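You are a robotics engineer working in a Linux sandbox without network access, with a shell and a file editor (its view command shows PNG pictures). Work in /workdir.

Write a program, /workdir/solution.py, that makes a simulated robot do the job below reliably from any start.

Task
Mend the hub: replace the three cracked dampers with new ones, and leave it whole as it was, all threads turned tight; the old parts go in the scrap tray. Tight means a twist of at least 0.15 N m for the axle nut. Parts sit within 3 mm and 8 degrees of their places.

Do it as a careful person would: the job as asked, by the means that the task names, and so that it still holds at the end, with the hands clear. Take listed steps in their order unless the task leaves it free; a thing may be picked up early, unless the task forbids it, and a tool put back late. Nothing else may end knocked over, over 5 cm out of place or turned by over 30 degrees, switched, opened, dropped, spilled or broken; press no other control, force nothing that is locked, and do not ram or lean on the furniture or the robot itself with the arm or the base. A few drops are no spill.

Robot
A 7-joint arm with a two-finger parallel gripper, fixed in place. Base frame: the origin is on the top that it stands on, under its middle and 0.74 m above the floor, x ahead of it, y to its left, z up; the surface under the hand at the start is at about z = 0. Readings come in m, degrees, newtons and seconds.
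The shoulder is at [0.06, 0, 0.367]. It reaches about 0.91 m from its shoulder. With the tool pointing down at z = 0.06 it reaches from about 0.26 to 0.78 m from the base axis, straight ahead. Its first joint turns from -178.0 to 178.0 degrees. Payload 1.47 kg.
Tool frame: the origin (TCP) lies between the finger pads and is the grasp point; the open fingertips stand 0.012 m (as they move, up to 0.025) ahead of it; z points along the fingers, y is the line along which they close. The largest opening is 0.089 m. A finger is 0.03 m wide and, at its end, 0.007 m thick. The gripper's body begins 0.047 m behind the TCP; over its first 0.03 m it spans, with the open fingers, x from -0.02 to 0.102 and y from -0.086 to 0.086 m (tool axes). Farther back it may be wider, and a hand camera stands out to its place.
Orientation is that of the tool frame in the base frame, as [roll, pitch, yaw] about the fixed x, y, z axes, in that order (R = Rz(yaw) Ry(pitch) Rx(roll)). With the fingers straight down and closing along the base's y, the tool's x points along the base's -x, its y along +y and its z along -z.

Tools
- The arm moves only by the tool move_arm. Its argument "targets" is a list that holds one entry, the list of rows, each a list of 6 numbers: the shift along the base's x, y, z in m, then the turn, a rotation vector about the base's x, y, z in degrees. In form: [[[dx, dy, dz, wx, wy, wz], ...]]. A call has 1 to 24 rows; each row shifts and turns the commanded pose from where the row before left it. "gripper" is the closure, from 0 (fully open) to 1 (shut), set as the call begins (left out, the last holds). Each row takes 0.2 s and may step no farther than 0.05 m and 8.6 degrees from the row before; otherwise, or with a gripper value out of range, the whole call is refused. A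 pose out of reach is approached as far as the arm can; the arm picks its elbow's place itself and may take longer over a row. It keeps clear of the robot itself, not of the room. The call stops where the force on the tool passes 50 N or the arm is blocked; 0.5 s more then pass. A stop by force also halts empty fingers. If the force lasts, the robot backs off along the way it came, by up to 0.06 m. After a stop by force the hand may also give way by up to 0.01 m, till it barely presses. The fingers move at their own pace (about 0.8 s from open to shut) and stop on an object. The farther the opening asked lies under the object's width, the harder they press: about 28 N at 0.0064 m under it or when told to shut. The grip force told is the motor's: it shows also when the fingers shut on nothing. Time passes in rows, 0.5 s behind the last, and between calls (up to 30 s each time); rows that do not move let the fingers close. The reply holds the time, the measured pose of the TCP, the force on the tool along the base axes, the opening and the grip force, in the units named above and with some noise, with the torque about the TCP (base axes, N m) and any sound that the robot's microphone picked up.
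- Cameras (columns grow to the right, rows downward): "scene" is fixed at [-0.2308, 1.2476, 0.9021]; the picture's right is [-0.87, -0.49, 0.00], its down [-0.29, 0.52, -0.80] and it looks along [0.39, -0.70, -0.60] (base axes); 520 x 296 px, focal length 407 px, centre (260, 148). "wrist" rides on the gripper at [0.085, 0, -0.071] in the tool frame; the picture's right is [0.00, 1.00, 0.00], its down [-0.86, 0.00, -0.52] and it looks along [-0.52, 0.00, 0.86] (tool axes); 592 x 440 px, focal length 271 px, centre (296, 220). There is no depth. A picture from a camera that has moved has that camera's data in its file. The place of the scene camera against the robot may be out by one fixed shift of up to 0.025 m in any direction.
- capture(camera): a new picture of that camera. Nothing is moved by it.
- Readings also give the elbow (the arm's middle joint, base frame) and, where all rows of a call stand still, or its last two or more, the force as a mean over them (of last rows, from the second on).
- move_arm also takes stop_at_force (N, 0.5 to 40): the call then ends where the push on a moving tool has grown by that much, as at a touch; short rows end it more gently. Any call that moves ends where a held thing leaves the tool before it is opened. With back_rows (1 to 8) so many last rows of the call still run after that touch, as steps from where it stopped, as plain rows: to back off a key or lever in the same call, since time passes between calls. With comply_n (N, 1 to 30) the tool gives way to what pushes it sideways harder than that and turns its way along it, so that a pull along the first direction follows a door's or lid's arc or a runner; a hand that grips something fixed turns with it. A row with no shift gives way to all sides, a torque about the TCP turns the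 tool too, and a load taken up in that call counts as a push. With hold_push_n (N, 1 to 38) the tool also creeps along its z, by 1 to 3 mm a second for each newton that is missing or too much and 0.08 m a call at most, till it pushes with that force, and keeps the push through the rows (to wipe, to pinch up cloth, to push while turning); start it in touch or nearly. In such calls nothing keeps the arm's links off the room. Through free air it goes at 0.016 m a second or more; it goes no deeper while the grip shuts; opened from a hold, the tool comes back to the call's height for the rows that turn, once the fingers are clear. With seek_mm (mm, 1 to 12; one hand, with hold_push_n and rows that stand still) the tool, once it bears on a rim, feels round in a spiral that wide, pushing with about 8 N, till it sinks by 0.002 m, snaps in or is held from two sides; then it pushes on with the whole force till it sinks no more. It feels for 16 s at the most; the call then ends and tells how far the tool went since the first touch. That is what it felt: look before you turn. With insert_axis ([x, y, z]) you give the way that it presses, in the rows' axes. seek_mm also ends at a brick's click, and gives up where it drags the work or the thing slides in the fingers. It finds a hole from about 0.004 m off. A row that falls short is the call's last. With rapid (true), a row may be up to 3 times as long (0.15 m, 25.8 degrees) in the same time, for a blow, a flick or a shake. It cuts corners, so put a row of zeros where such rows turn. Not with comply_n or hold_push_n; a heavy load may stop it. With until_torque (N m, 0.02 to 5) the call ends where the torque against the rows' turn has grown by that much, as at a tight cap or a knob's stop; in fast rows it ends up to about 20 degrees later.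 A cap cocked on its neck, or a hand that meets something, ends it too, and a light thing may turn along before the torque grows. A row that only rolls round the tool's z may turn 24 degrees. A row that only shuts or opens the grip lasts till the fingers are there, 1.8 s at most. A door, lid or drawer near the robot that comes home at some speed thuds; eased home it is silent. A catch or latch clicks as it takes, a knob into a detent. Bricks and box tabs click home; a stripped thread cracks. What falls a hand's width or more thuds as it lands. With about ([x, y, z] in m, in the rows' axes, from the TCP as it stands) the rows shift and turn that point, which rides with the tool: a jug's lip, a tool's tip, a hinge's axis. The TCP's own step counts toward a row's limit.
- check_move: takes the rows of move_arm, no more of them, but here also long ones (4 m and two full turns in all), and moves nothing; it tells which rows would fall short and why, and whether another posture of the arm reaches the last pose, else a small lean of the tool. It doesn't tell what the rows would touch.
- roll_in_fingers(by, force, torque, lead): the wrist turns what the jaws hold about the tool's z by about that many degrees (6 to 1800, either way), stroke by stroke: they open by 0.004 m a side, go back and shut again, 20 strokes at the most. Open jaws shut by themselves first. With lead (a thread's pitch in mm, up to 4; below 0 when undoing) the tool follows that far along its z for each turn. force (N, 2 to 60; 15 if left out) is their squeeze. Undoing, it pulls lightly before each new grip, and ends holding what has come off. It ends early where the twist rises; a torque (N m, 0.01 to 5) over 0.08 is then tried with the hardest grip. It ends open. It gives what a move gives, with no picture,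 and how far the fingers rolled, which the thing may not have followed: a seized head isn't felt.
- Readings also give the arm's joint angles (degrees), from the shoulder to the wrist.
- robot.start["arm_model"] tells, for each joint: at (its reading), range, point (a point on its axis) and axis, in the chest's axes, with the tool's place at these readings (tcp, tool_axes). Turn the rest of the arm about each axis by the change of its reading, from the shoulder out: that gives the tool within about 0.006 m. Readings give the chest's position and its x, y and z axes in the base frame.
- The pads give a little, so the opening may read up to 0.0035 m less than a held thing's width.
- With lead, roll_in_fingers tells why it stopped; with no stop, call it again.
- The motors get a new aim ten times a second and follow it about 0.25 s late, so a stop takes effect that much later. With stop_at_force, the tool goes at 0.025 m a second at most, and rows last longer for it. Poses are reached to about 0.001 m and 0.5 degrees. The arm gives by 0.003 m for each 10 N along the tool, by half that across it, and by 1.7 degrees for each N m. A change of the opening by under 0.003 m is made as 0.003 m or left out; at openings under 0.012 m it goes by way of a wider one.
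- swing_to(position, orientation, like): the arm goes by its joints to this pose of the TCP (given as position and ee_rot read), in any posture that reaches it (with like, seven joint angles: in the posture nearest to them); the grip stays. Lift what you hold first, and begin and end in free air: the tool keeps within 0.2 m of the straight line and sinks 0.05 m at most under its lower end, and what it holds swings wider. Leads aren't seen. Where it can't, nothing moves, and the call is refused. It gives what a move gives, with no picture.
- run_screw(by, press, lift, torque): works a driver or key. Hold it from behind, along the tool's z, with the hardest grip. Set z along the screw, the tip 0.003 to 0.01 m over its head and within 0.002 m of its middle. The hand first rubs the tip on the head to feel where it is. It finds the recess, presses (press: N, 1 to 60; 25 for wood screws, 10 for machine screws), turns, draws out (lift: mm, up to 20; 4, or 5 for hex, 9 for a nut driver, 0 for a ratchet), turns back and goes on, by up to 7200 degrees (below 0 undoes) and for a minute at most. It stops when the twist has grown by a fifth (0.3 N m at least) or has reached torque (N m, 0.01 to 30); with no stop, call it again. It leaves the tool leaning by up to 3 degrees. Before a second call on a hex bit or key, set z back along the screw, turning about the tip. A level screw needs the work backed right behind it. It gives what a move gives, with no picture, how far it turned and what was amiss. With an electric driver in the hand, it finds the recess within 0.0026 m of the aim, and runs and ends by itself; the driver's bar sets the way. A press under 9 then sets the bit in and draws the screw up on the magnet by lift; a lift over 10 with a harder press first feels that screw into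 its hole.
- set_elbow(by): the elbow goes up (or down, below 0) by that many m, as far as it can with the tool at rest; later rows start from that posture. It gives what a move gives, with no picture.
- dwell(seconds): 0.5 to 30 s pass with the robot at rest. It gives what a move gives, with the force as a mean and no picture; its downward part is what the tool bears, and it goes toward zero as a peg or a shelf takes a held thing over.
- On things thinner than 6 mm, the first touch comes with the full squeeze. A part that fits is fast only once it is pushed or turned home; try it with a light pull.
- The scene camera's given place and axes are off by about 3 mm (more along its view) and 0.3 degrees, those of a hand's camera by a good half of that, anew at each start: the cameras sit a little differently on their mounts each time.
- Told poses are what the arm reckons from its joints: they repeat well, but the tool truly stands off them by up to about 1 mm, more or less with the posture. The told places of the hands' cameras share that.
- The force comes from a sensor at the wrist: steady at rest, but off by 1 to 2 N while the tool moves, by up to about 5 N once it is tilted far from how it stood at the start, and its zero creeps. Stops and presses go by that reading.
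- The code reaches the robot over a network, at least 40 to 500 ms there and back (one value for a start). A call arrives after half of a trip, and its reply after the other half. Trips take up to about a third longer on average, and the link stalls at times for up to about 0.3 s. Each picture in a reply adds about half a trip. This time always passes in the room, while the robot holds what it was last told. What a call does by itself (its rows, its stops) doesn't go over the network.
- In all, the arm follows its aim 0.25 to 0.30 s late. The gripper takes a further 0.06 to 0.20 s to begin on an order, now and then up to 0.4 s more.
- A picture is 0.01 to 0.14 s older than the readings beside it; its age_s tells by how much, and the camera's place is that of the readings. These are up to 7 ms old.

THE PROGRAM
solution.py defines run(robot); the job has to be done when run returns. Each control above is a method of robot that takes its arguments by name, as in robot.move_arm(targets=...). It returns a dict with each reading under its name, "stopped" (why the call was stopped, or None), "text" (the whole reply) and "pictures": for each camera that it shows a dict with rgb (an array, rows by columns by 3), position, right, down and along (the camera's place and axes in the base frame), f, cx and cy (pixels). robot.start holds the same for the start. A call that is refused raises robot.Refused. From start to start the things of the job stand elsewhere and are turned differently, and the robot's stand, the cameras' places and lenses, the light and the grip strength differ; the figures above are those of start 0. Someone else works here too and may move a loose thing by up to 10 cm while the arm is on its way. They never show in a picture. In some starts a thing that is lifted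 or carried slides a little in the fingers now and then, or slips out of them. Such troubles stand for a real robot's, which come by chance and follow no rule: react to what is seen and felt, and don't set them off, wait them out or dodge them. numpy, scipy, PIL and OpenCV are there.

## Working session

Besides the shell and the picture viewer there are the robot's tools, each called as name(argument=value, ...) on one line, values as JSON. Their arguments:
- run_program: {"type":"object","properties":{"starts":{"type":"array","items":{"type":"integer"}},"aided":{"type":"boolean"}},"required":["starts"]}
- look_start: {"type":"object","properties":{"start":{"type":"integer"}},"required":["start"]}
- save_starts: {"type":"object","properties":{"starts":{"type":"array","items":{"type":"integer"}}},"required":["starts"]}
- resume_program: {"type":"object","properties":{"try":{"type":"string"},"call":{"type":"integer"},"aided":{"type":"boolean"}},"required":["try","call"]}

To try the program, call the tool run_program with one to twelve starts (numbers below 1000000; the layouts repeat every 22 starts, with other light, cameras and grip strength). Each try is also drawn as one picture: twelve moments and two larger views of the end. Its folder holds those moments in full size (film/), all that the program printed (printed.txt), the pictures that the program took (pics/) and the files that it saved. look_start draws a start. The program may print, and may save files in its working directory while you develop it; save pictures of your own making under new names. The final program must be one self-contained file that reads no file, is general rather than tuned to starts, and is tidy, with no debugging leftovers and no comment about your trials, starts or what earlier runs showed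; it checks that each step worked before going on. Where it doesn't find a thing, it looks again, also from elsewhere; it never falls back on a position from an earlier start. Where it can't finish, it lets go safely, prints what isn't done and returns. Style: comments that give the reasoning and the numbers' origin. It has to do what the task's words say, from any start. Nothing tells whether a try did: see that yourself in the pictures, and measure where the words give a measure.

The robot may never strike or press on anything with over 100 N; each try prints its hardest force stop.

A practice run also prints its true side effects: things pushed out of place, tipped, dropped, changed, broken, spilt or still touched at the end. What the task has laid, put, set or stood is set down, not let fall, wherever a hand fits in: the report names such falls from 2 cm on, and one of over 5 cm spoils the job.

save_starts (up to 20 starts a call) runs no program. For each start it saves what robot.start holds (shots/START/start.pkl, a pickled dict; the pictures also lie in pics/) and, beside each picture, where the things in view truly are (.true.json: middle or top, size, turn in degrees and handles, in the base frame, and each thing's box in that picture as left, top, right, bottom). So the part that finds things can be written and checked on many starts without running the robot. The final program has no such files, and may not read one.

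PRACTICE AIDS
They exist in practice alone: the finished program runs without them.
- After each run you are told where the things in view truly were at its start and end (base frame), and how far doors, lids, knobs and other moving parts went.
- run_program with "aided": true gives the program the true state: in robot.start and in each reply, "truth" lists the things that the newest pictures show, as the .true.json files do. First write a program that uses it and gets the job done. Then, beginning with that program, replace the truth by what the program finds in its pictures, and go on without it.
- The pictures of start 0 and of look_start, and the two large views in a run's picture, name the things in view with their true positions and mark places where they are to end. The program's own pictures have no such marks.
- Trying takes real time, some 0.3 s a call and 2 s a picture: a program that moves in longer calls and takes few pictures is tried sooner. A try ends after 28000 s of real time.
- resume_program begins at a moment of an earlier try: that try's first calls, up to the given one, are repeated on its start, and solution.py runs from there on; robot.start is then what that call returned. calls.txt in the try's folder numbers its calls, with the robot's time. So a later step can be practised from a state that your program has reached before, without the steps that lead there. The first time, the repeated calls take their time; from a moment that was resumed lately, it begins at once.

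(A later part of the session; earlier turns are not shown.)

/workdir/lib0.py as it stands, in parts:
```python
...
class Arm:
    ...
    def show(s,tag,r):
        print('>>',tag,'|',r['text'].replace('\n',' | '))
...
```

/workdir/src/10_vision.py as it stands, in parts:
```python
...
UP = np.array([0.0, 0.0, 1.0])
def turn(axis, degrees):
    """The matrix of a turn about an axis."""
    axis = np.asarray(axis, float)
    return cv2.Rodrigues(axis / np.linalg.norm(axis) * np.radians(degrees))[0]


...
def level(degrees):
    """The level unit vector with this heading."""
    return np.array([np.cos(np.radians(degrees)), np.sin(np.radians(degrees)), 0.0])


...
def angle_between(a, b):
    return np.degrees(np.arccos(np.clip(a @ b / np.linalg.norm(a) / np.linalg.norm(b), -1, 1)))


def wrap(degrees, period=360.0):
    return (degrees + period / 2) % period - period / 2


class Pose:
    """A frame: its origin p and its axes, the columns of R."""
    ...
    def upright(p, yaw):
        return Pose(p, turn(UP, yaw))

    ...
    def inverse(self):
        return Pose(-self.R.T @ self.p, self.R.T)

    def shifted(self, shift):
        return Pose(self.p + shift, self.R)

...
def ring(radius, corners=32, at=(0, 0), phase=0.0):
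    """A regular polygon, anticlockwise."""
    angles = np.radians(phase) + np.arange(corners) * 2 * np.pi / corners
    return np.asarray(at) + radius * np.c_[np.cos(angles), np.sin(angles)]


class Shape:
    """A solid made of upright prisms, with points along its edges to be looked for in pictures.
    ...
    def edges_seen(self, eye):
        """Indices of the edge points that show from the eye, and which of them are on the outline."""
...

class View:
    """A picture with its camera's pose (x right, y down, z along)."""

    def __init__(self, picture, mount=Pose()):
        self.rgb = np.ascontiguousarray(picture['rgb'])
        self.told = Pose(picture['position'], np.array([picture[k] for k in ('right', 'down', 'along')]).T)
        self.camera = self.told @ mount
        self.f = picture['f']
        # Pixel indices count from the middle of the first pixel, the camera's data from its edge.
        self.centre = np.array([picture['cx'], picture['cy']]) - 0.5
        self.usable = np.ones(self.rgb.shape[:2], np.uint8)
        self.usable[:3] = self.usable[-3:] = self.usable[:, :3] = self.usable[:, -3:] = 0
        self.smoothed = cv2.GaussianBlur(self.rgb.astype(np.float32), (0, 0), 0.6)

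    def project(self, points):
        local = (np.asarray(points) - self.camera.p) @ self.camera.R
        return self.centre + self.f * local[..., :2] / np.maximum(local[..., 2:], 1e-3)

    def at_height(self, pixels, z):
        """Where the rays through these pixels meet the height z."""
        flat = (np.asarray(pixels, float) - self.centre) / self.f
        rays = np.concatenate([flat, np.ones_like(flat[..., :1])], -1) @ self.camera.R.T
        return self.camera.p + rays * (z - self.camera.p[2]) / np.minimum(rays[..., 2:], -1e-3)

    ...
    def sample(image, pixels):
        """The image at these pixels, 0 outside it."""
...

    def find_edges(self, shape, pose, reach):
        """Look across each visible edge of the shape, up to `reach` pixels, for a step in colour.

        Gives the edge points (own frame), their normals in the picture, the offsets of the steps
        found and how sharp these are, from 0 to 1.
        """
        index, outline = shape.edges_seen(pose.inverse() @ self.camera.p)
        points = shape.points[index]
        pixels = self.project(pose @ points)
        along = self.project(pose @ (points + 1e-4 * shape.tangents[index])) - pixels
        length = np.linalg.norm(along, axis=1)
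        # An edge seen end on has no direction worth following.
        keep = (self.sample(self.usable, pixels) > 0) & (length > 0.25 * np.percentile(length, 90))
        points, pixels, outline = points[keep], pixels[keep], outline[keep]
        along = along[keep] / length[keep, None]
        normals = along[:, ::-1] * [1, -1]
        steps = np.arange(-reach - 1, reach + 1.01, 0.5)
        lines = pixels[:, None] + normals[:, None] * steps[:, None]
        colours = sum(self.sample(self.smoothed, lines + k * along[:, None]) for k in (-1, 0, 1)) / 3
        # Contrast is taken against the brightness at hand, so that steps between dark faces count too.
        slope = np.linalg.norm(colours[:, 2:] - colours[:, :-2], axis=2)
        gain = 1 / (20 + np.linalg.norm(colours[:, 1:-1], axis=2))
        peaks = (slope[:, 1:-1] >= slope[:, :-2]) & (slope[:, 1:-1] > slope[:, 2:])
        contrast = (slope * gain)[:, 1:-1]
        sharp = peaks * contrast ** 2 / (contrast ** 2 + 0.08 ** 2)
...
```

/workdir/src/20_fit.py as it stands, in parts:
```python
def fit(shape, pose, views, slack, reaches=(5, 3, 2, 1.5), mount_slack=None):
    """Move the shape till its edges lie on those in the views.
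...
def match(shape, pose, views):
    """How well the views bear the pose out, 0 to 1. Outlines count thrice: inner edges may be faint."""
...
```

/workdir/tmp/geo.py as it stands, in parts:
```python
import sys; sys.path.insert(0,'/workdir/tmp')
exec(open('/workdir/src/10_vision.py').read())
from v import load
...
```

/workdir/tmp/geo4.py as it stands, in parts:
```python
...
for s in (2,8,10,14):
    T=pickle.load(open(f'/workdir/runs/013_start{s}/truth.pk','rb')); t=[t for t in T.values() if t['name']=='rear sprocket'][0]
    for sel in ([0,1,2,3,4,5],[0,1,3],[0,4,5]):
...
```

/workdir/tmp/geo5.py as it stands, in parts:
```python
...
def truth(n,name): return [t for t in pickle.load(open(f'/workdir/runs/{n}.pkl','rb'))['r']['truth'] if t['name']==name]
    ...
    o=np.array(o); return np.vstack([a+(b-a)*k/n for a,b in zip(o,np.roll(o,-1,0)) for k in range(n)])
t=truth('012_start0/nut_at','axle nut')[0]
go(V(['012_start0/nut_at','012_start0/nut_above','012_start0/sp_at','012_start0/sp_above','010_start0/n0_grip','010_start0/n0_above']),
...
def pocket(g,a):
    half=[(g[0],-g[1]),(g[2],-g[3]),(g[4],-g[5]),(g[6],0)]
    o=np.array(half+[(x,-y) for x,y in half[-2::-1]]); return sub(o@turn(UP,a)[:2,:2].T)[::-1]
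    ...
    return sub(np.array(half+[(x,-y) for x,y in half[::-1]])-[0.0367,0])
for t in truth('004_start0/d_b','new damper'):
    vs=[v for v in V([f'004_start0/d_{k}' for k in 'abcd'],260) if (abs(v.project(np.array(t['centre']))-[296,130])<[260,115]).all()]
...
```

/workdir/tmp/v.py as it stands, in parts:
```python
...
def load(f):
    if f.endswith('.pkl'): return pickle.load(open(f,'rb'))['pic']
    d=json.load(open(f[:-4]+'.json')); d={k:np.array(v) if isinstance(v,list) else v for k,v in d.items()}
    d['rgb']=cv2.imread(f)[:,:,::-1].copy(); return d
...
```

View /workdir/tmp/a.png

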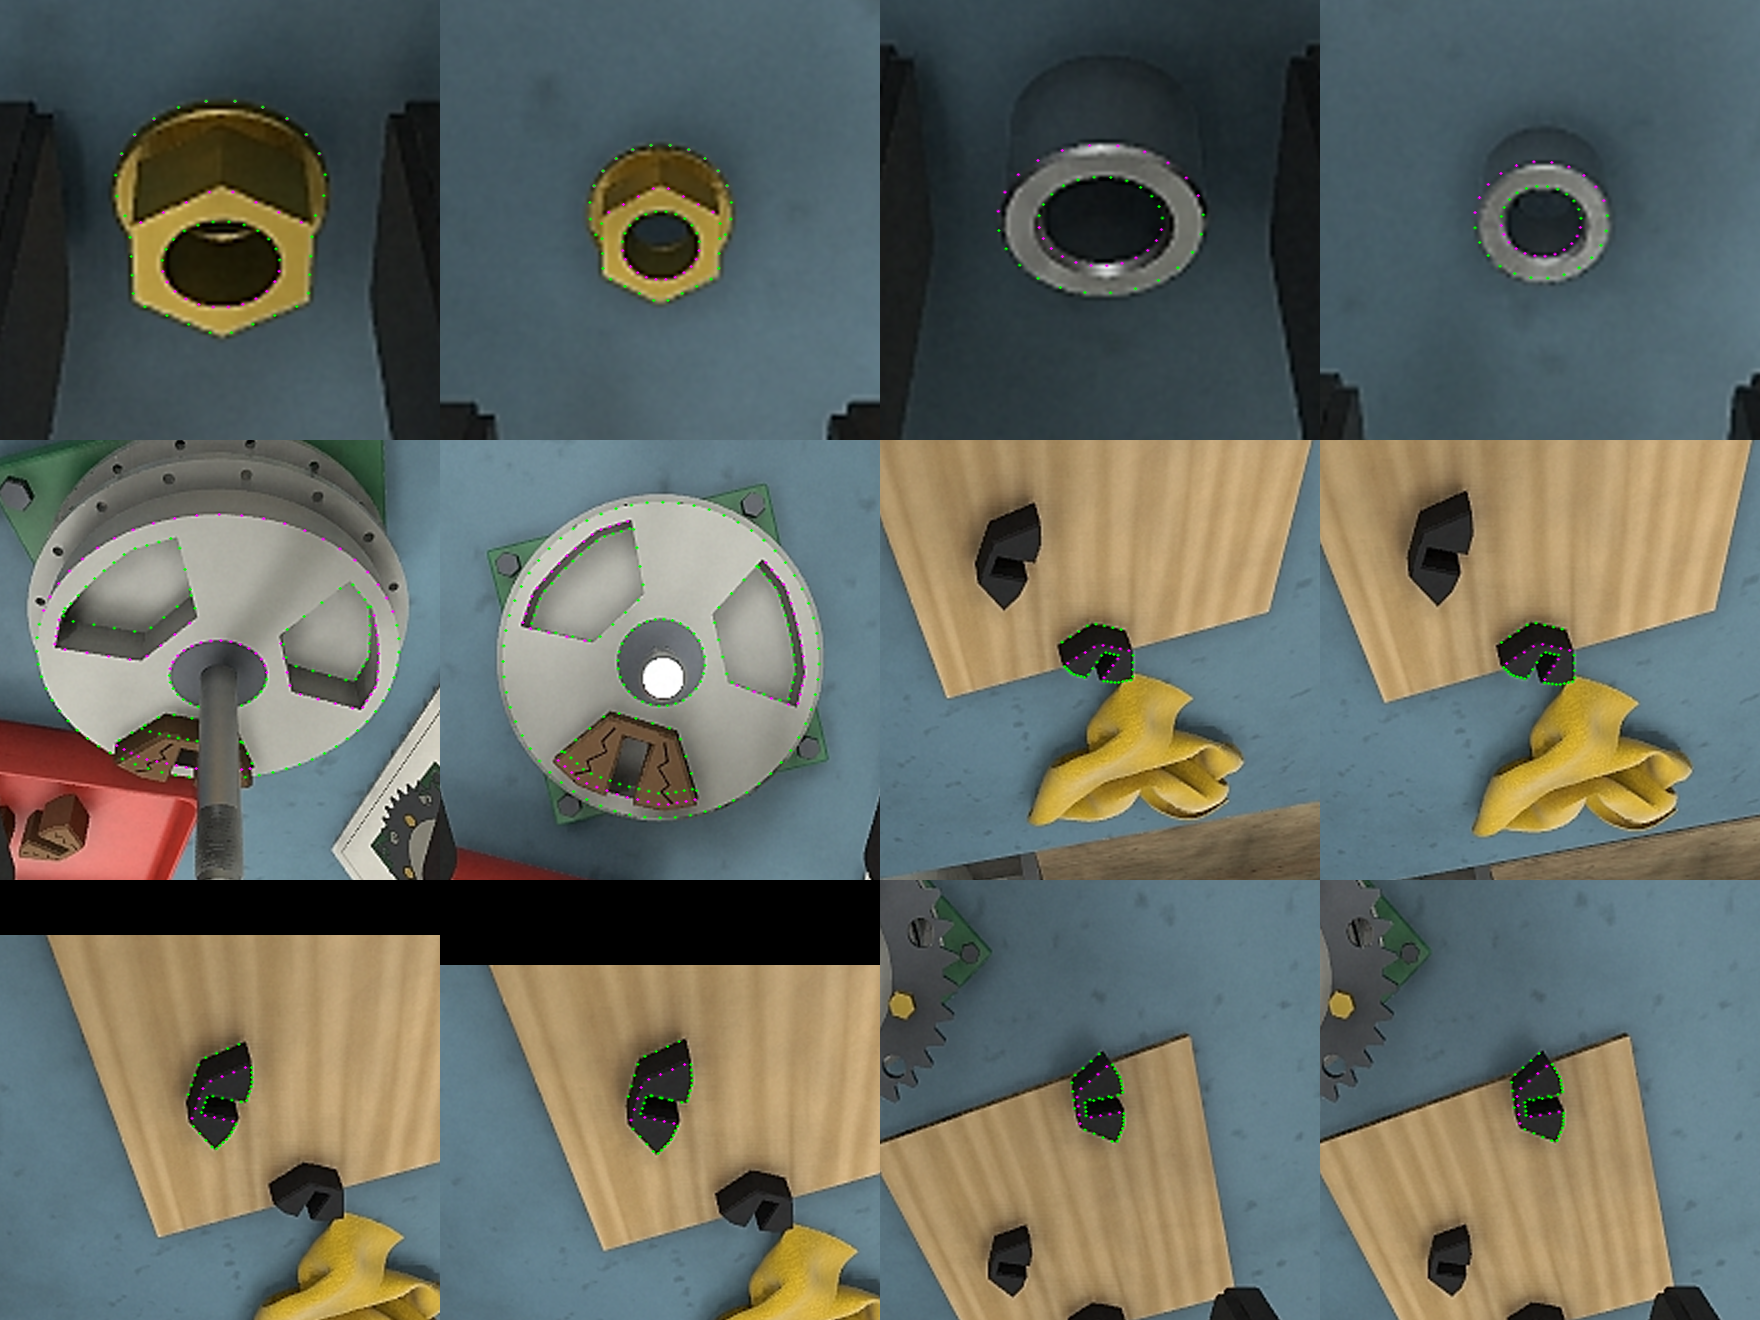

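```bash
cd /workdir && cat > src/30_things.py <<'E'


# ---------------------------------------------------------------------------------------------
# The things. Sizes are in m, measured in close pictures. A part's origin is under its middle.

def mirrored(half):
    """An outline from its half with y < 0."""
    return np.array(half + [(x, -y) for x, y in half[::-1] if y])


def spun(outline, degrees):
    return outline @ turn(UP, degrees)[:2, :2].T


POCKET_RADIUS, POCKET_FLOOR = 0.0367, 0.046
SPROCKET_SEAT, SPACER_SEAT, NUT_SEAT, AXLE_TOP = 0.056, 0.098, 0.114, 0.131
BOLT_RADIUS, BOLT_TOP = 0.052, 0.0297
BOARD_TOP, TRAY_FLOOR, TRAY_RIM = 0.009, 0.004, 0.035

# The damper's x runs out of the mouth of its slot, which in the hub is away from the axle.
DAMPER_OUTLINE = mirrored([(0.0230, -0.0122), (0.0442, -0.0266), (0.0494, -0.0158), (0.0505, -0.0055),
                           (0.0280, -0.0055)]) - [POCKET_RADIUS, 0]
POCKET_OUTLINE = mirrored([(0.0224, -0.0129), (0.0448, -0.0280), (0.0508, -0.0160), (0.0519, 0)])
DAMPER_PRISMS = [(DAMPER_OUTLINE, 0, 0.024, 'tbs')]
NUT_PRISMS = [(ring(0.0125, 24), 0, 0.002, 'b'), (ring(0.011, 6), 0.002, 0.013, 'ts'),
              (ring(0.0064, 24)[::-1], 0, 0.013, 'tb')]
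SPACER_PRISMS = [(ring(0.0109, 28), 0, 0.016, 'tbs'), (ring(0.0069, 24)[::-1], 0, 0.016, 'tb')]
# The sprocket's origin is under its lugs. Plate, holes in it, bolt heads, boss, the bearing's seal.
SPROCKET_PRISMS = ([(ring(0.070), 0.019, 0.0238, ''), (ring(0.046, 48)[::-1], 0.019, 0.024, 'tb')]
                   + [(ring(0.006, 12, 0.062 * level(a)[:2])[::-1], 0.019, 0.024, 'tb') for a in range(30, 360, 60)]
                   + [(ring(0.006, 6, BOLT_RADIUS * level(a)[:2], a), 0.024, BOLT_TOP, 't') for a in range(0, 360, 60)]
                   + [(ring(0.020), 0.019, 0.041, ''), (ring(0.017), 0.041, 0.042, 't')])
AXLE_PRISM = (ring(0.006, 16), 0.06, AXLE_TOP, '')


def raised(prisms, height, edges=None):
    return [(outline, z0 + height, z1 + height, own if edges is None else edges) for outline, z0, z1, own in prisms]


SPROCKET_SHAPE = Shape(SPROCKET_PRISMS, 0.002)
# The hub's origin is on the bench under the axle, its x toward a pocket.
CLOSED_HUB = Shape(raised(SPROCKET_PRISMS, SPROCKET_SEAT) + [(ring(0.012), SPACER_SEAT, 0.127, ''), AXLE_PRISM], 0.002)


def open_hub(empty):
    """The hub without its sprocket; of the pockets, only those numbered in `empty` show."""
    prisms = [(ring(0.058, 64), 0.04, 0.06, 't'), (ring(0.016), 0.06, 0.0601, 't'), AXLE_PRISM]
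    for k in range(3):
        outline = spun(POCKET_OUTLINE, 120 * k)
        prisms.append((outline[::-1], POCKET_FLOOR, 0.06, 'tb') if k in empty else (outline, 0.06, 0.07, ''))
    return Shape(prisms, 0.002)


class Kind:
    """What a loose part looks like, how it can lie and where the jaws can take it.

    `downs` are the directions (own frame) that can point down at rest; the first is upright.
    `period` is the turn about z after which it looks the same.
    `holds` are (middle, closing direction, width) of the pairs of faces or edges that can be pinched.
    """

    def __init__(self, name, shape, colour, period, downs, holds, two_sided=False):
        self.name, self.shape, self.colour, self.period, self.two_sided = name, shape, colour, period, two_sided
        self.downs = [np.array(d) / np.linalg.norm(d) for d in downs]
        self.holds = [(np.array(middle, float), np.array(axis, float), width) for middle, axis, width in holds]
        self.low, self.high = shape.corners.min(0), shape.corners.max(0)
        self.middle = (self.low + self.high) / 2

    def resting(self, down, yaw, place, floor):
        """The pose with `down` down and the middle over `place`, on a floor of this height."""
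        R = turn(UP, yaw) @ swing_between(down, -UP)
        middle = R @ self.middle
        return Pose([place[0] - middle[0], place[1] - middle[1], floor - (self.shape.corners @ R[2]).min()], R)

    def bottom(self, pose):
        return (pose @ self.shape.corners)[:, 2].min()


def swing_between(a, b):
    """The least turn that takes direction a to b."""
    axis = np.cross(a, b)
    return turn(axis if np.linalg.norm(axis) > 1e-9 else [1, 0, 0], angle_between(a, b))


def damper_kind(name, colour):
    # It lies flat, on its mouth, on its back or on a flank; the jaws take its tips, its faces or mouth and back.
    return Kind(name, Shape(DAMPER_PRISMS), colour, 360, [-UP, (1, 0, 0), (-1, 0, 0), (-0.562, 0.827, 0)],
                [((0.0075, 0, 0.012), (0, 1, 0), 0.053), ((0, 0, 0.012), (1, 0, 0), 0.0275),
                 ((0, 0, 0.012), (0, 0, 1), 0.024)], two_sided=True)


NEW_DAMPER, OLD_DAMPER = damper_kind('new damper', 'black'), damper_kind('cracked damper', 'brown')
NUT = Kind('axle nut', Shape(NUT_PRISMS), 'gold', 60, [-UP, UP, (0, 0.965, 0.263)],
           [((0, 0, 0.0075), level(a), 0.019) for a in (30, 90, 150)])
SPACER = Kind('spacer', Shape(SPACER_PRISMS), 'grey', 0, [-UP, (1, 0, 0)],
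              [((0, 0, 0.008), level(a), 0.022) for a in range(0, 180, 15)], two_sided=True)
SPROCKET = Kind('sprocket', SPROCKET_SHAPE, 'gold', 120, [-UP],
                [((0, 0, 0.034), level(a), 0.0415) for a in range(0, 180, 15)])


# ---------------------------------------------------------------------------------------------
# The hand, as boxes in the tool's frame.

def fingertip(opening):
    """How far the fingertips stand ahead of the TCP: they swing forward on links as they close."""
    return float(np.interp(opening, [0, 0.018, 0.036, 0.053, 0.071, 0.089], [0.0243, 0.025, 0.0242, 0.0223, 0.0183, 0.0122]))


def box_corners(low, high):
    return np.array([(x, y, z) for x in (low[0], high[0]) for y in (low[1], high[1]) for z in (low[2], high[2])])


def finger_boxes(opening):
    """Pad, knuckle and links of both fingers, each as two opposite corners."""
    gap, tip = opening / 2, fingertip(opening)
    parts = [(0.015, gap, gap + 0.010, tip - 0.030, tip), (0.016, gap, gap + 0.022, tip - 0.060, tip - 0.030),
             (0.020, gap - 0.002, max(gap + 0.042, 0.06), -0.085, tip - 0.052)]
    return [((-x, side * y0, z0), (x, side * y1, z1)) for x, y0, y1, z0, z1 in parts for side in (-1, 1)]


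def blank_out(view, points, margin):
    """Mark as unusable what a convex thing with these corners covers, and `margin` pixels round it."""
    hull = cv2.convexHull(np.clip(view.project(points), -3000, 3000).round().astype(np.int32))
    cv2.fillConvexPoly(view.usable, hull, 0)
    cv2.polylines(view.usable, [hull], True, 0, 2 * margin + 1)


def blank_out_hand(view, tool, opening, margin):
    for low, high in finger_boxes(opening):
        blank_out(view, tool @ box_corners(low, high), margin)
    blank_out(view, tool @ box_corners((-0.02, -0.06, -0.075), (0.022, 0.06, -0.06)), margin + 6)


# ---------------------------------------------------------------------------------------------
# Finding things.

def colour_mask(view, name):
    """The usable pixels of a colour. The bands are wide, as the light and the colour cast vary."""
    hue, sat, val = cv2.split(cv2.cvtColor(view.smoothed / 255, cv2.COLOR_RGB2HSV))
    blue = (hue > 175) & (hue < 225) & (sat > 0.13) & (val > 0.2)
    # The bench is in every picture and gives the level of the light.
    val = val / (np.percentile(val[blue], 60) if blue.sum() > 2000 else 0.58) * 0.58
    masks = {
        'blue': lambda: blue,
        'red': lambda: ((hue < 14) | (hue > 345)) & (sat > 0.35) & (val > 0.25),
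        'wood': lambda: (hue > 20) & (hue < 46) & (sat > 0.2) & (sat < 0.62) & (val > 0.42),
        'white': lambda: (sat < 0.14) & (val > 0.58),
        'gold': lambda: (hue > 33) & (hue < 70) & ((sat > 0.58) & (val > 0.12) | (sat > 0.17) & (val > 0.88) & (hue > 45)
                                                   | (sat > 0.42) & (val > 0.3) & (hue > 42)),
        'black': lambda: (val < 0.25) & ((sat < 0.3) | (val < 0.15)),
        'brown': lambda: (hue > 12) & (hue < 38) & (sat > 0.3) & (val > 0.12) & (val < 0.62),
        'grey': lambda: (sat < 0.16) & (val > 0.25),
    }
    return masks[name]() & (view.usable > 0)


def blobs(view, colour, height, areas):
    """Patches of a colour whose area (m^2, seen face on at this height) is within bounds.

    Gives each one's place at that height and the share of bench, board or tray round it, which
    tells a loose part from a drawing on the leaflet.
    """
    ground = colour_mask(view, 'blue') | colour_mask(view, 'wood') | colour_mask(view, 'red')
    count, labels, stats, centres = cv2.connectedComponentsWithStats(colour_mask(view, colour).astype(np.uint8))
    found = []
    for i in np.flatnonzero(stats[1:, 4] >= 4) + 1:
        place = view.at_height(centres[i], height)
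        ray = place - view.camera.p
        depth = ray @ view.camera.R[:, 2]
        area = stats[i, 4] * (depth / view.f) ** 2 * depth / np.linalg.norm(ray)
        if areas[0] < area < areas[1] and depth < 1.2:
            x, y, w, h = stats[i, :4]
            window = np.s_[max(y - 8, 0):y + h + 8, max(x - 8, 0):x + w + 8]
            patch = (labels[window] == i).astype(np.uint8)
            band = cv2.dilate(patch, np.ones((13, 13))) > cv2.dilate(patch, np.ones((5, 5)))
            found.append((place, ground[window][band].mean()))
    return found


def find_bolt_circle(view, height):
    """Poses of the sprocket (yaw to within 60 degrees) that put its bolts on gold spots, best first."""
    spots = np.array([place for place, _ in blobs(view, 'gold', height + BOLT_TOP - 0.001, (2e-5, 2.5e-4))])
    found = []
    for a in spots:
        for b in spots:
            if abs(np.linalg.norm(b - a) - BOLT_RADIUS) < 0.007:
                centre = a + turn(UP, 60) @ (b - a)
                bolts = centre + np.array([turn(UP, k) @ (a - centre) for k in range(0, 360, 60)])
                gaps = np.linalg.norm(bolts[:, None] - spots, axis=2)
                hit = gaps.min(1) < 0.007
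                if hit.sum() >= 4:
                    seen = spots[gaps.argmin(1)[hit]]
                    centre = centre + (seen - bolts[hit]).mean(0)
                    yaw = np.degrees(np.angle(np.sum(((seen - centre) @ [1, 1j, 0]) ** 6))) / 6
                    found.append((hit.sum(), Pose.upright([centre[0], centre[1], height], yaw)))
    return [pose for _, pose in sorted(found, key=lambda f: -f[0])]


def rectangle(half_x, half_y, z, n=5):
    """Points round a level rectangle."""
    corners = np.array([(-half_x, -half_y, z), (half_x, -half_y, z), (half_x, half_y, z), (-half_x, half_y, z)])
    return np.vstack([np.linspace(a, b, n, endpoint=False) for a, b in zip(corners, np.roll(corners, -1, 0))])


def locate(views, colour, inside, outside, period, near, within):
    """Find a big thing of one colour by trying all places and yaws, coarsely at first.

    `inside` are points on it (own frame), `outside` points on the bench just beside it.
    Gives the pose and a score, which is near 2 where all the points are seen and agree.
    """
    maps = []
    for view in views:
        own, bench = (colour_mask(view, name).astype(np.float32) for name in (colour, 'blue'))
        maps.append(cv2.GaussianBlur(np.dstack([own - bench, bench - own, view.usable.astype(np.float32)]), (0, 0), 1.5))

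    def scores(places, yaw):
        total = 0
        for k, points in enumerate((inside, outside)):
            points = places[:, None] + points @ turn(UP, yaw).T
            seen = sum(view.sample(image, view.project(points)) for view, image in zip(views, maps))
            total = total + (seen[..., k] / np.maximum(seen[..., 2], 1)).mean(1)
        return total

    def best(places, yaws):
        table = np.array([scores(places, yaw) for yaw in yaws])
        i, j = np.unravel_index(table.argmax(), table.shape)
        return table[i, j], places[j], yaws[i]

    def grid(centre, half, step):
        ticks = np.arange(-half, half + 1e-9, step)
        return np.array([(centre[0] + x, centre[1] + y, 0) for x in ticks for y in ticks])

    starts = sorted((best(grid(near, within, 0.025), [yaw]) for yaw in np.arange(0, period, 10)), key=lambda s: -s[0])
    results = []
    for score, place, yaw in starts[:4]:
        for step in (0.012, 0.006, 0.003, 0.0015):
            score, place, yaw = best(grid(place, 3 * step, step), yaw + np.arange(-2, 3) * step * 300)
        results.append((score, place, yaw))
    score, place, yaw = max(results, key=lambda s: s[0])
    return Pose.upright(place, yaw), score


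def find_tray(views, near, within):
    return locate(views, 'red', np.vstack([rectangle(0.094, 0.074, TRAY_RIM), rectangle(0.05, 0.04, TRAY_FLOOR, 2)]),
                  rectangle(0.108, 0.088, TRAY_RIM), 180, near, within)


def find_board(views, near, within):
    return locate(views, 'wood', np.vstack([rectangle(0.104, 0.104, BOARD_TOP), rectangle(0.05, 0.05, BOARD_TOP, 2)]),
                  rectangle(0.117, 0.117, BOARD_TOP), 90, near, within)


# The leaflet is a sheet 0.42 wide and 0.305 long that leans back by 30 degrees. Its origin is
# the middle of its lower edge, with y pointing back.
LEAFLET_SLOPE = np.array([0, 0.5, 0.866])


def find_leaflet(views, near, within):
    def on_sheet(across, up):
        return [np.array([x, 0, 0]) + s * LEAFLET_SLOPE for x in across for s in up]

    inside = on_sheet(np.linspace(-0.2, 0.2, 9), [0.008, 0.295]) + on_sheet([-0.203, 0.203], np.linspace(0.03, 0.25, 6))
    outside = [(x, -0.008, 0) for x in np.linspace(-0.2, 0.2, 9)] + on_sheet([-0.222, 0.222], [0.0, 0.02, 0.04])
    return locate(views, 'white', np.array(inside), np.array(outside), 360, near, within)


def silhouette(view, shape, pose):
    mask = np.zeros(view.usable.shape, np.uint8)
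    for outline, z0, z1, _ in shape.prisms:
        if cv2.contourArea(outline.astype(np.float32), True) > 0:
            low, high = (np.round(view.project(pose @ np.c_[outline, np.full(len(outline), z)]) * 16).astype(np.int32)
                         for z in (z0, z1))
            walls = np.stack([low, np.roll(low, -1, 0), np.roll(high, -1, 0), high], 1)
            for face in [high, *walls]:
                cv2.fillPoly(mask, [face], 1, shift=4)
    return mask


def overlap(kind, pose, views):
    """How well the part's colour fills its silhouette and stays within it, 0 to 1."""
    shares = []
    for view in views:
        body = silhouette(view, kind.shape, pose) & view.usable
        colour = colour_mask(view, kind.colour)
        if body.any():
            core, wide = (op(body, np.ones((3, 3))) > 0 for op in (cv2.erode, cv2.dilate))
            spill = colour & ~wide & (cv2.dilate(body, np.ones((15, 15))) > 0)
            shares.append((colour & core).sum() / (core.sum() + spill.sum() + 1))
    return float(np.mean(shares)) if shares else 0.0


def best_shifts(view, shape, poses, reach):
    """For each pose, the shift (pixels, up to `reach`) that best lays its edges on like edges in the view."""
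    dx, dy = (cv2.Sobel(view.smoothed, cv2.CV_32F, *order) / 8 for order in ((1, 0), (0, 1)))
    gain = view.usable / (20 + np.linalg.norm(view.smoothed, axis=2))
    edges = []
    for angle in np.arange(12) * np.pi / 12:
        along, across = (np.linalg.norm(dx * np.cos(a) + dy * np.sin(a), axis=2) * gain for a in (angle, angle + np.pi / 2))
        contrast = np.maximum(along - 1.5 * across, 0)
        response = cv2.GaussianBlur(cv2.dilate(contrast ** 2 / (contrast ** 2 + 0.05 ** 2), np.ones((2, 2))), (0, 0), 1)
        edges.append(np.pad(response, reach))
    results = []
    for pose in poses:
        points, normals, outline = view.edge_points(shape, pose)
        total = np.zeros((2 * reach + 1,) * 2, np.float32)
        bins = np.round(np.arctan2(normals[:, 1], normals[:, 0]) * 12 / np.pi).astype(int) % 12
        for (u, v), k, weight in zip(view.project(pose @ points).round().astype(int), bins, 1 + 2 * outline):
            total += weight * edges[k][v:v + 2 * reach + 1, u:u + 2 * reach + 1]
        v, u = np.unravel_index(total.argmax(), total.shape)
        results.append((total[v, u] / (np.sum(1 + 2 * outline) + 20), np.array([u, v]) - reach))
    return results


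def rate(kind, pose, views):
    """How sure it is that the part lies so, 0 to 1. Bare steel mirrors the bench: its colour tells nothing."""
    edges = match(kind.shape, pose, views)
    return edges if kind.colour == 'grey' else edges * np.sqrt(overlap(kind, pose, views))


def recognise(kind, place, floor, views):
    """The pose of a loose part near `place`, however it lies, and how sure it is. The last view is the best."""
    view = views[-1]
    poses = []
    for down in kind.downs:
        period = kind.period if abs(down[2]) == 1 else 360
        poses += [kind.resting(down, yaw, place, floor) for yaw in np.arange(0, max(period, 1), 10)]
    reach = int(0.02 * view.f / np.linalg.norm(poses[0].p - view.camera.p)) + 2
    ranked = sorted(zip(best_shifts(view, kind.shape, poses, reach), poses), key=lambda r: -r[0][0])
    results = []
    for (_, shift), pose in ranked[:12]:
        middle = pose @ kind.middle
        pose = pose.shifted(view.at_height(view.project(middle) + shift, middle[2]) - middle)
        pose = fit(kind.shape, pose, views, [0.004, 0.004, 0.004, 8, 8, 8], (6, 4, 3, 2, 2, 1.5))[0]
        results.append((rate(kind, pose, views), pose))
    score, pose = max(results, key=lambda r: r[0])
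    return pose, score
E
python3 - <<'E'
s=open('/workdir/src/10_vision.py').read()
a=s.index("    def find_edges(")
b=s.index("        steps = np.arange(-reach - 1")
s=s[:a]+'''    def edge_points(self, shape, pose):
        """The shape's visible edge points (own frame), their normals in the picture, and which are on its outline."""
        index, outline = shape.edges_seen(pose.inverse() @ self.camera.p)
        points = shape.points[index]
        pixels = self.project(pose @ points)
        along = self.project(pose @ (points + 1e-4 * shape.tangents[index])) - pixels
        length = np.linalg.norm(along, axis=1)
        # An edge seen end on has no direction worth following.
        keep = (self.sample(self.usable, pixels) > 0) & (length > 0.25 * np.percentile(np.r_[length, 0], 90))
        return points[keep], along[keep, ::-1] * [1, -1] / length[keep, None], outline[keep]

    def find_edges(self, shape, pose, reach):
        """Look across each visible edge of the shape, up to `reach` pixels, for a step in colour.

        Gives what edge_points gives, with the steps' offsets and their sharpness (0 to 1) put in.
        """
        points, normals, outline = self.edge_points(shape, pose)
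        pixels, along = self.project(pose @ points), normals[:, ::-1] * [-1, 1]
'''+s[b:]
open('/workdir/src/10_vision.py','w').write(s)
E
cat > tmp/t1.py <<'E'
exec(open('/workdir/tmp/geo.py').read()); exec(open('/workdir/src/20_fit.py').read()); exec(open('/workdir/src/30_things.py').read())
import time
def LV(f,M=Pose(),margin=8):
    d=pickle.load(open(f,'rb')); v=View(d['pic'],M); r=d['r']
    v.tool=Pose(r['position'],Rotation.from_euler('xyz',r['ee_rot'],degrees=True).as_matrix()); v.r=r
    blank_out_hand(v,v.tool,r['grip_width'],margin); return v
def classes(v):
    im=(v.rgb[:,:,::-1]*0.4).astype(np.uint8)
    for n,c in dict(blue=(200,80,0),red=(0,0,255),wood=(80,160,220),white=(255,255,255),black=(255,0,255),gold=(0,255,255)).items(): im[colour_mask(v,n)]=c
    im[v.usable==0]=np.clip(v.rgb[:,:,::-1][v.usable==0].astype(int)+[0,40,0],0,255)
    return im
def tile(ims,cols,out='/workdir/tmp/a.png'):
    ims=list(ims)
    while len(ims)%cols: ims.append(ims[0]*0)
    cv2.imwrite(out,np.vstack([np.hstack(ims[i:i+cols]) for i in range(0,len(ims),cols)]))
E
cat > tmp/t2.py <<'E'
exec(open('/workdir/tmp/t1.py').read())
M=Pose(*pickle.load(open('/workdir/tmp/mount0.pk','rb')))
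ims=[classes(LV(f'/workdir/runs/013_start{s}/s0.pkl')) for s in (8,10,14)]
ims+=[classes(LV(f'/workdir/runs/{n}.pkl',M,2)) for n in ('012_start0/sp_above','012_start0/nut_over','011_start0/sk_up','010_start0/n0_up','010_start0/n0_above','008_start0/in_a')]
tile(ims,3)
for s in (2,8,10,14):
    T=pickle.load(open(f'/workdir/runs/013_start{s}/truth.pk','rb')); g=lambda n:[t for t in T.values() if t['name']==n]
    views=[LV(f'/workdir/runs/013_start{s}/s{i}.pkl') for i in range(4)]
    hub=g('rear hub')[0]['centre']
    for f,n in ((find_tray,'scrap tray'),(find_board,'parts board'),(find_leaflet,'leaflet')):
        t0=time.time(); p,sc=f(views,hub,0.5); t=g(n)[0]
        if n=='leaflet': p=p.shifted(p.R@[0,0.0965,0])
        print(s,n,((p.p-t['centre'])[:2]*1000).round(),round(wrap(p.yaw-t['yaw'],90 if 'board' in n else 180 if 'tray' in n else 360),1),round(sc,2),round(time.time()-t0,1))
    for v in views:
        print('   bolts',[((p.p-hub)[:2]*1000).round().tolist()+[round(float(p.yaw))] for p in find_bolt_circle(v,SPROCKET_SEAT)][:20:4])
        print('   black',[(p[:2].round(3).tolist(),round(float(k),2)) for p,k in blobs(v,'black',0.02,(4e-4,6e-3)) if k>0.2])
    print([t['centre'] for t in g('new damper')])
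E
OMP_NUM_THREADS=1 python3 tmp/t2.py
```

```text
Traceback (most recent call last):
  File "/workdir/tmp/t2.py", line 3, in <module>
    ims=[classes(LV(f'/workdir/runs/013_start{s}/s0.pkl')) for s in (8,10,14)]
                 ~~^^^^^^^^^^^^^^^^^^^^^^^^^^^^^^^^^^^^^^
  File "<string>", line 5, in LV
KeyError: 'position'
```

View /workdir/tmp/a.png

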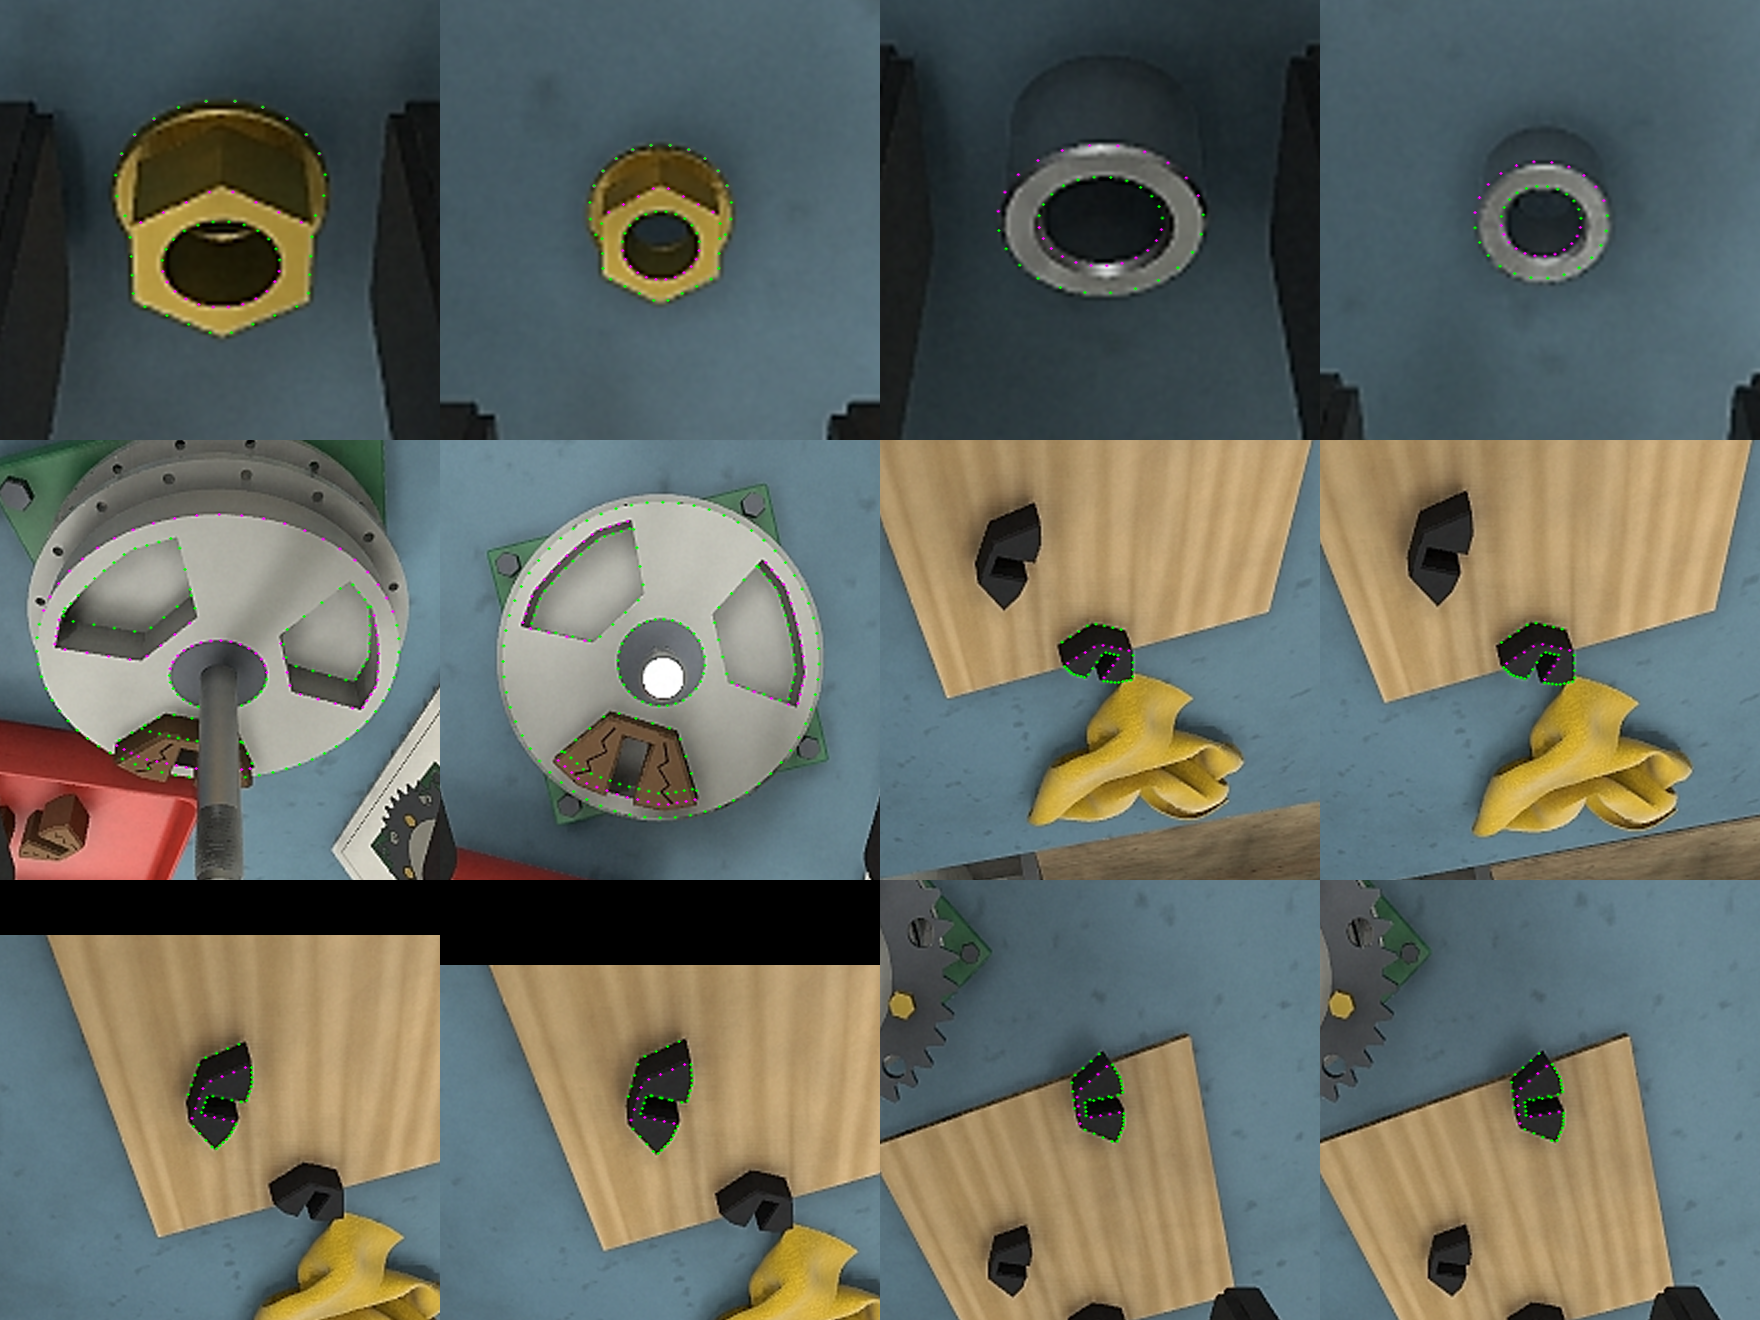

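```bash
cd /workdir && python3 - <<'E'
import pickle,numpy as np
from scipy.spatial.transform import Rotation
d=pickle.load(open('runs/012_start0/nut_over.pkl','rb')); print({k:(v if k!='truth' else 0) for k,v in d['r'].items()}); print({k:v for k,v in d['pic'].items() if k!='rgb'})
for s in (0,1,2,8,14,22,44):
    st=pickle.load(open(f'shots/{s}/start.pkl','rb')); p=st['pictures']['wrist']
    R=Rotation.from_euler('xyz',st['ee_rot'],degrees=True).as_matrix()
    print(s,(R.T@(np.array(p['position'])-st['position'])).round(4),(R.T@np.array([p[k] for k in('right','down','along')]).T).round(4).tolist(),p['f'],st['pictures']['scene']['f'])
print(st.keys())
E
grep -v '^ *T ' runs/012_start0/printed.txt | cut -c1-330 | sed -n 1,12p
```

```text
{'stopped': None, 'text': 'taken', 'taken': '', 'truth': 0}
{'position': array([0.2773, 0.401 , 0.2268]), 'right': array([ 0.1763,  0.9843, -0.0096]), 'down': array([ 0.8417, -0.1457,  0.5201]), 'along': array([ 0.5105, -0.0997, -0.8541]), 'f': 271.2, 'cx': 296.0, 'cy': 220.0, 'age_s': 0.046}
0 [ 0.0848 -0.0001 -0.0709] [[-0.0003, -0.8562, -0.5167], [1.0, 0.0003, -0.0009], [0.0009, -0.5167, 0.8562]] 271.2 406.6
1 [ 0.0852 -0.0003 -0.0709] [[0.0009, -0.8561, -0.5168], [1.0, 0.0008, 0.0004], [0.0001, -0.5168, 0.8561]] 271.2 406.6
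2 [ 0.0851  0.0002 -0.071 ] [[0.0015, -0.8556, -0.5177], [1.0, 0.0014, 0.0005], [0.0003, -0.5177, 0.8556]] 271.2 344.9
8 [ 0.085   0.0002 -0.0711] [[0.0004, -0.8561, -0.5168], [1.0, 0.0013, -0.0014], [0.002, -0.5168, 0.8561]] 271.2 392.7
14 [ 0.0852  0.0002 -0.0711] [[0.0005, -0.8553, -0.5182], [1.0, 0.0013, -0.0012], [0.0016, -0.5182, 0.8553]] 271.2 406.6
22 [ 0.0851  0.0003 -0.0708] [[-0.0005, -0.8552, -0.5181], [1.0, -0.0003, -0.0005], [0.0003, -0.5181, 0.8552]] 271.2 345.5
44 [ 0.0848  0.0001 -0.0711] [[-0.0003, -0.8556, -0.5177], [1.0, -0.0002, -0.0004], [0.0003, -0.5177, 0.8556]] 271.2 386.8
dict_keys(['stopped', 'text', 't', 'position', 'ee_rot', 'force', 'moment', 'grip_width', 'finger_force', 'joint angles', 'elbow', 'chest position', 'chest axes', 'pictures', 'arm_model'])
>> grip | t: 417.2 | position: [0.3621, 0.3859, 0.1074] | ee_rot: [180.0, -0.2, 102.1] | force: [0.5, 0.3, -0.3] | mean force: [0.45, 0.37, -1.37] | moment: [-0.04, 0.06, 0.0] | grip_width: 0.06 | finger_force: 0.1 | joint angles: [49.9, 25.3, 2.0, 124.1, -1.4, 30.5, -49.2]
>>  | t: 418.7 | position: [0.3619, 0.3859, 0.2009] | ee_rot: [179.9, 0.1, 99.8] | force: [0.5, 0.6, -0.7] | moment: [-0.09, 0.04, -0.01] | grip_width: 0.06 | finger_force: 0.0 | joint angles: [49.3, 13.6, 2.8, 122.3, -1.2, 44.1, -46.9]
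>> grip | t: 420.1 | position: [0.3617, 0.3863, 0.2006] | ee_rot: [179.9, 0.1, 99.7] | force: [0.5, 0.5, -0.3] | mean force: [0.45, 0.49, -0.47] | moment: [-0.08, 0.05, -0.02] | grip_width: 0.04 | finger_force: 0.0 | joint angles: [49.4, 13.7, 2.8, 122.2, -1.2, 44.1, -46.8]
>>  | t: 422.6 | position: [0.1414, 0.4217, 0.1998] | ee_rot: [179.9, 0.2, 99.8] | force: [0.6, 0.2, -0.3] | moment: [-0.02, 0.08, -0.01] | grip_width: 0.04 | finger_force: 0.1 | joint angles: [63.2, 4.0, 15.9, 135.5, -1.9, 40.8, -19.2]
>>  | t: 424.8 | position: [0.141, 0.4216, 0.1001] | ee_rot: [179.8, 0.1, 99.8] | force: [0.2, 0.5, -0.2] | moment: [-0.06, 0.01, 0.0] | grip_width: 0.04 | finger_force: 0.0 | joint angles: [67.7, 18.9, 10.5, 137.2, -8.7, 24.5, -14.1]
>>  | t: 426.3 | position: [0.1411, 0.4216, 0.0284] | ee_rot: [179.8, 0.2, 99.7] | force: [0.6, 0.6, -0.2] | moment: [-0.07, 0.09, -0.01] | grip_width: 0.04 | finger_force: 0.1 | joint angles: [71.0, 31.7, 6.1, 134.6, -13.9, 14.4, -10.1]
>> grip | t: 427.9 | position: [0.1407, 0.4211, 0.0285] | ee_rot: [179.8, 0.1, 99.7] | force: [0.5, 0.3, -0.1] | mean force: [0.53, 0.37, -0.31] | moment: [-0.05, 0.05, -0.01] | grip_width: 0.0216 | finger_force: 28.1 | joint angles: [71.0, 31.7, 6.1, 134.7, -13.9, 14.2, -10.0]
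>>  | t: 429.5 | position: [0.1402, 0.4208, 0.1805] | ee_rot: [179.8, 0.1, 99.8] | force: [0.8, 0.6, -0.5] | moment: [-0.09, 0.1, -0.02] | grip_width: 0.0216 | finger_force: 28.1 | joint angles: [63.5, 6.3, 15.7, 136.6, -3.1, 37.4, -18.2]
>>  | t: 432.1 | position: [0.3609, 0.3865, 0.1802] | ee_rot: [179.9, 0.1, 99.8] | force: [0.7, 0.2, -0.5] | moment: [-0.03, 0.1, -0.01] | grip_width: 0.0216 | finger_force: 27.9 | joint angles: [48.8, 15.9, 3.5, 123.1, -1.7, 41.0, -46.4]
>>  | t: 433.0 | position: [0.3615, 0.3866, 0.1561] | ee_rot: [179.7, 0.1, 99.7] | force: [2.4, 1.0, -0.4] | moment: [-0.09, 0.0, 0.0] | grip_width: 0.0216 | finger_force: 27.7 | joint angles: [48.7, 18.8, 3.5, 123.8, -2.2, 37.3, -46.0]
>> sp insert | t: 437.6 | position: [0.3617, 0.3868, 0.1262] | ee_rot: [179.8, 0.1, 99.8] | force: [1.6, 0.3, 0.5] | moment: [-0.03, 0.0, 0.0] | grip_width: 0.0216 | finger_force: 27.9 | joint angles: [48.6, 22.8, 3.5, 124.0, -2.8, 33.2, -45.6] | stopped in row 18: the force on the tool changed by as much as was asked; the comma
>> grip | t: 439.9 | position: [0.3617, 0.3868, 0.1262] | ee_rot: [179.9, 0.1, 99.8] | force: [0.6, 0.5, -0.2] | mean force: [0.82, 0.44, 0.02] | moment: [-0.06, 0.07, 0.0] | grip_width: 0.0356 | finger_force: 0.0 | joint angles: [48.6, 22.8, 3.5, 124.0, -2.8, 33.3, -45.6]
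```

```bash
cd /workdir && python3 - <<'E'
s=open('/workdir/src/10_vision.py').read()
s=s.replace('''class View:
    """A picture with its camera's pose (x right, y down, z along)."""
''','''# The wrist camera in the tool's frame, as told (x right, y down, z along).
CAMERA = Pose([0.085, 0, -0.071], turn([0, 1, 0], -31.15) @ turn(UP, 90))


class View:
    """A picture of the wrist camera. `mount` is how the camera truly sits against its told pose."""
''').replace("""        self.camera = self.told @ mount
""","""        self.camera, self.tool = self.told @ mount, self.told @ CAMERA.inverse()
""")
open('/workdir/src/10_vision.py','w').write(s)
s=open('/workdir/src/30_things.py').read()
s=s.replace("def blank_out_hand(view, tool, opening, margin):","def blank_out_hand(view, opening, margin):").replace("blank_out(view, tool @","blank_out(view, view.tool @")
open('/workdir/src/30_things.py','w').write(s)
s=open('/workdir/tmp/t1.py').read()
s=s.replace("def LV(f,M=Pose(),margin=8):","def LV(f,M=Pose(),margin=8,w=0.089):").replace("    v.tool=Pose(r['position'],Rotation.from_euler('xyz',r['ee_rot'],degrees=True).as_matrix()); v.r=r\n","    v.r=r\n").replace("v,v.tool,r['grip_width'],margin","v,w,margin")
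open('/workdir/tmp/t1.py','w').write(s)
s=open('/workdir/tmp/t2.py').read()
s=s.replace("M,2)) for n in (","M,2,w)) for w,n in zip((0.04,0.019,0.0412,0.052,0.068,0.089),(").replace("'008_start0/in_a')]","'008_start0/in_a'))]")
open('/workdir/tmp/t2.py','w').write(s)
E
OMP_NUM_THREADS=1 python3 tmp/t2.py
```

```text
2 scrap tray [0. 1.] -0.8 1.69 0.3
2 parts board [-1. -1.] 0.8 1.8 0.2
2 leaflet [1. 1.] 0.2 1.87 0.5
   bolts [[-2.0, -0.0, 17]]
   black [([0.7, 0.183], 0.95), ([0.651, 0.229], 1.0)]
   bolts []
   black [([0.834, 0.254], 0.94), ([0.7, 0.185], 0.97), ([0.65, 0.23], 0.99)]
   bolts [[-1.0, 0.0, 18]]
   black [([0.836, 0.259], 0.94), ([0.7, 0.185], 0.93), ([0.65, 0.23], 0.99)]
   bolts []
   black [([0.835, 0.261], 0.94), ([0.65, 0.228], 0.99), ([0.7, 0.183], 0.92), ([0.052, 0.156], 0.29)]
[[0.651, 0.229, 0.021], [0.701, 0.184, 0.021], [0.844, 0.262, 0.014]]
8 scrap tray [3. 2.] -0.6 1.52 0.3
8 parts board [ 2. -2.] -0.2 1.72 0.2
8 leaflet [ 2. -2.] 0.1 1.64 0.5
   bolts []
   black [([0.214, 0.72], 0.96), ([0.265, 0.654], 1.0)]
   bolts []
   black [([0.37, 0.705], 0.91), ([0.268, 0.653], 1.0), ([0.215, 0.719], 0.94), ([0.102, 0.153], 0.62)]
   bolts []
   black [([0.368, 0.711], 0.93), ([0.214, 0.721], 0.95), ([0.266, 0.655], 1.0)]
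   bolts []
   black [([0.213, 0.721], 0.99), ([0.36, 0.711], 0.92), ([0.264, 0.654], 1.0)]
[[0.368, 0.718, 0.014], [0.213, 0.721, 0.021], [0.264, 0.655, 0.021]]
10 scrap tray [1. 1.] -0.1 1.7 0.3
10 parts board [-2.  4.] 0.2 1.71 0.2
10 leaflet [1. 0.] -0.2 1.9 0.5
   bolts [[-1.0, 3.0, 15]]
   black [([0.151, -0.681], 0.98), ([0.312, -0.631], 0.99)]
   bolts []
   black [([0.341, -0.753], 0.98), ([0.149, -0.681], 0.96), ([-0.471, -0.317], 0.84), ([0.313, -0.631], 0.99), ([-0.18, -0.023], 0.69)]
   bolts []
   black [([0.341, -0.754], 1.0), ([0.15, -0.683], 0.97), ([0.312, -0.633], 1.0)]
   bolts [[1.0, 2.0, 15]]
   black [([0.512, -0.795], 0.4), ([0.342, -0.754], 1.0), ([0.311, -0.633], 1.0), ([0.152, -0.681], 0.98), ([0.097, -0.093], 0.63)]
[[0.313, -0.635, 0.021], [0.343, -0.756, 0.021], [0.151, -0.687, 0.018]]
14 scrap tray [ 2. -2.] 0.0 1.81 0.3
14 parts board [ 1. -1.] 0.4 1.71 0.2
14 leaflet [3. 2.] 0.4 1.8 0.6
   bolts [[-0.0, -2.0, 25]]
   black [([0.269, 0.717], 0.79), ([0.398, 0.621], 0.97), ([0.298, 0.656], 0.99)]
   bolts []
   black [([0.488, 1.091], 0.73), ([0.397, 0.621], 0.96), ([0.275, 0.729], 1.0), ([0.296, 0.658], 0.98), ([0.612, -0.113], 0.86)]
   bolts [[-0.0, -5.0, 25]]
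   black [([0.277, 0.725], 1.0), ([0.398, 0.617], 0.97), ([0.298, 0.653], 0.97)]
   bolts [[3.0, -2.0, 25]]
   black [([0.282, 0.728], 1.0), ([0.304, 0.654], 0.99), ([0.402, 0.62], 0.98)]
[[0.298, 0.655, 0.021], [0.278, 0.727, 0.021], [0.397, 0.62, 0.02]]
```

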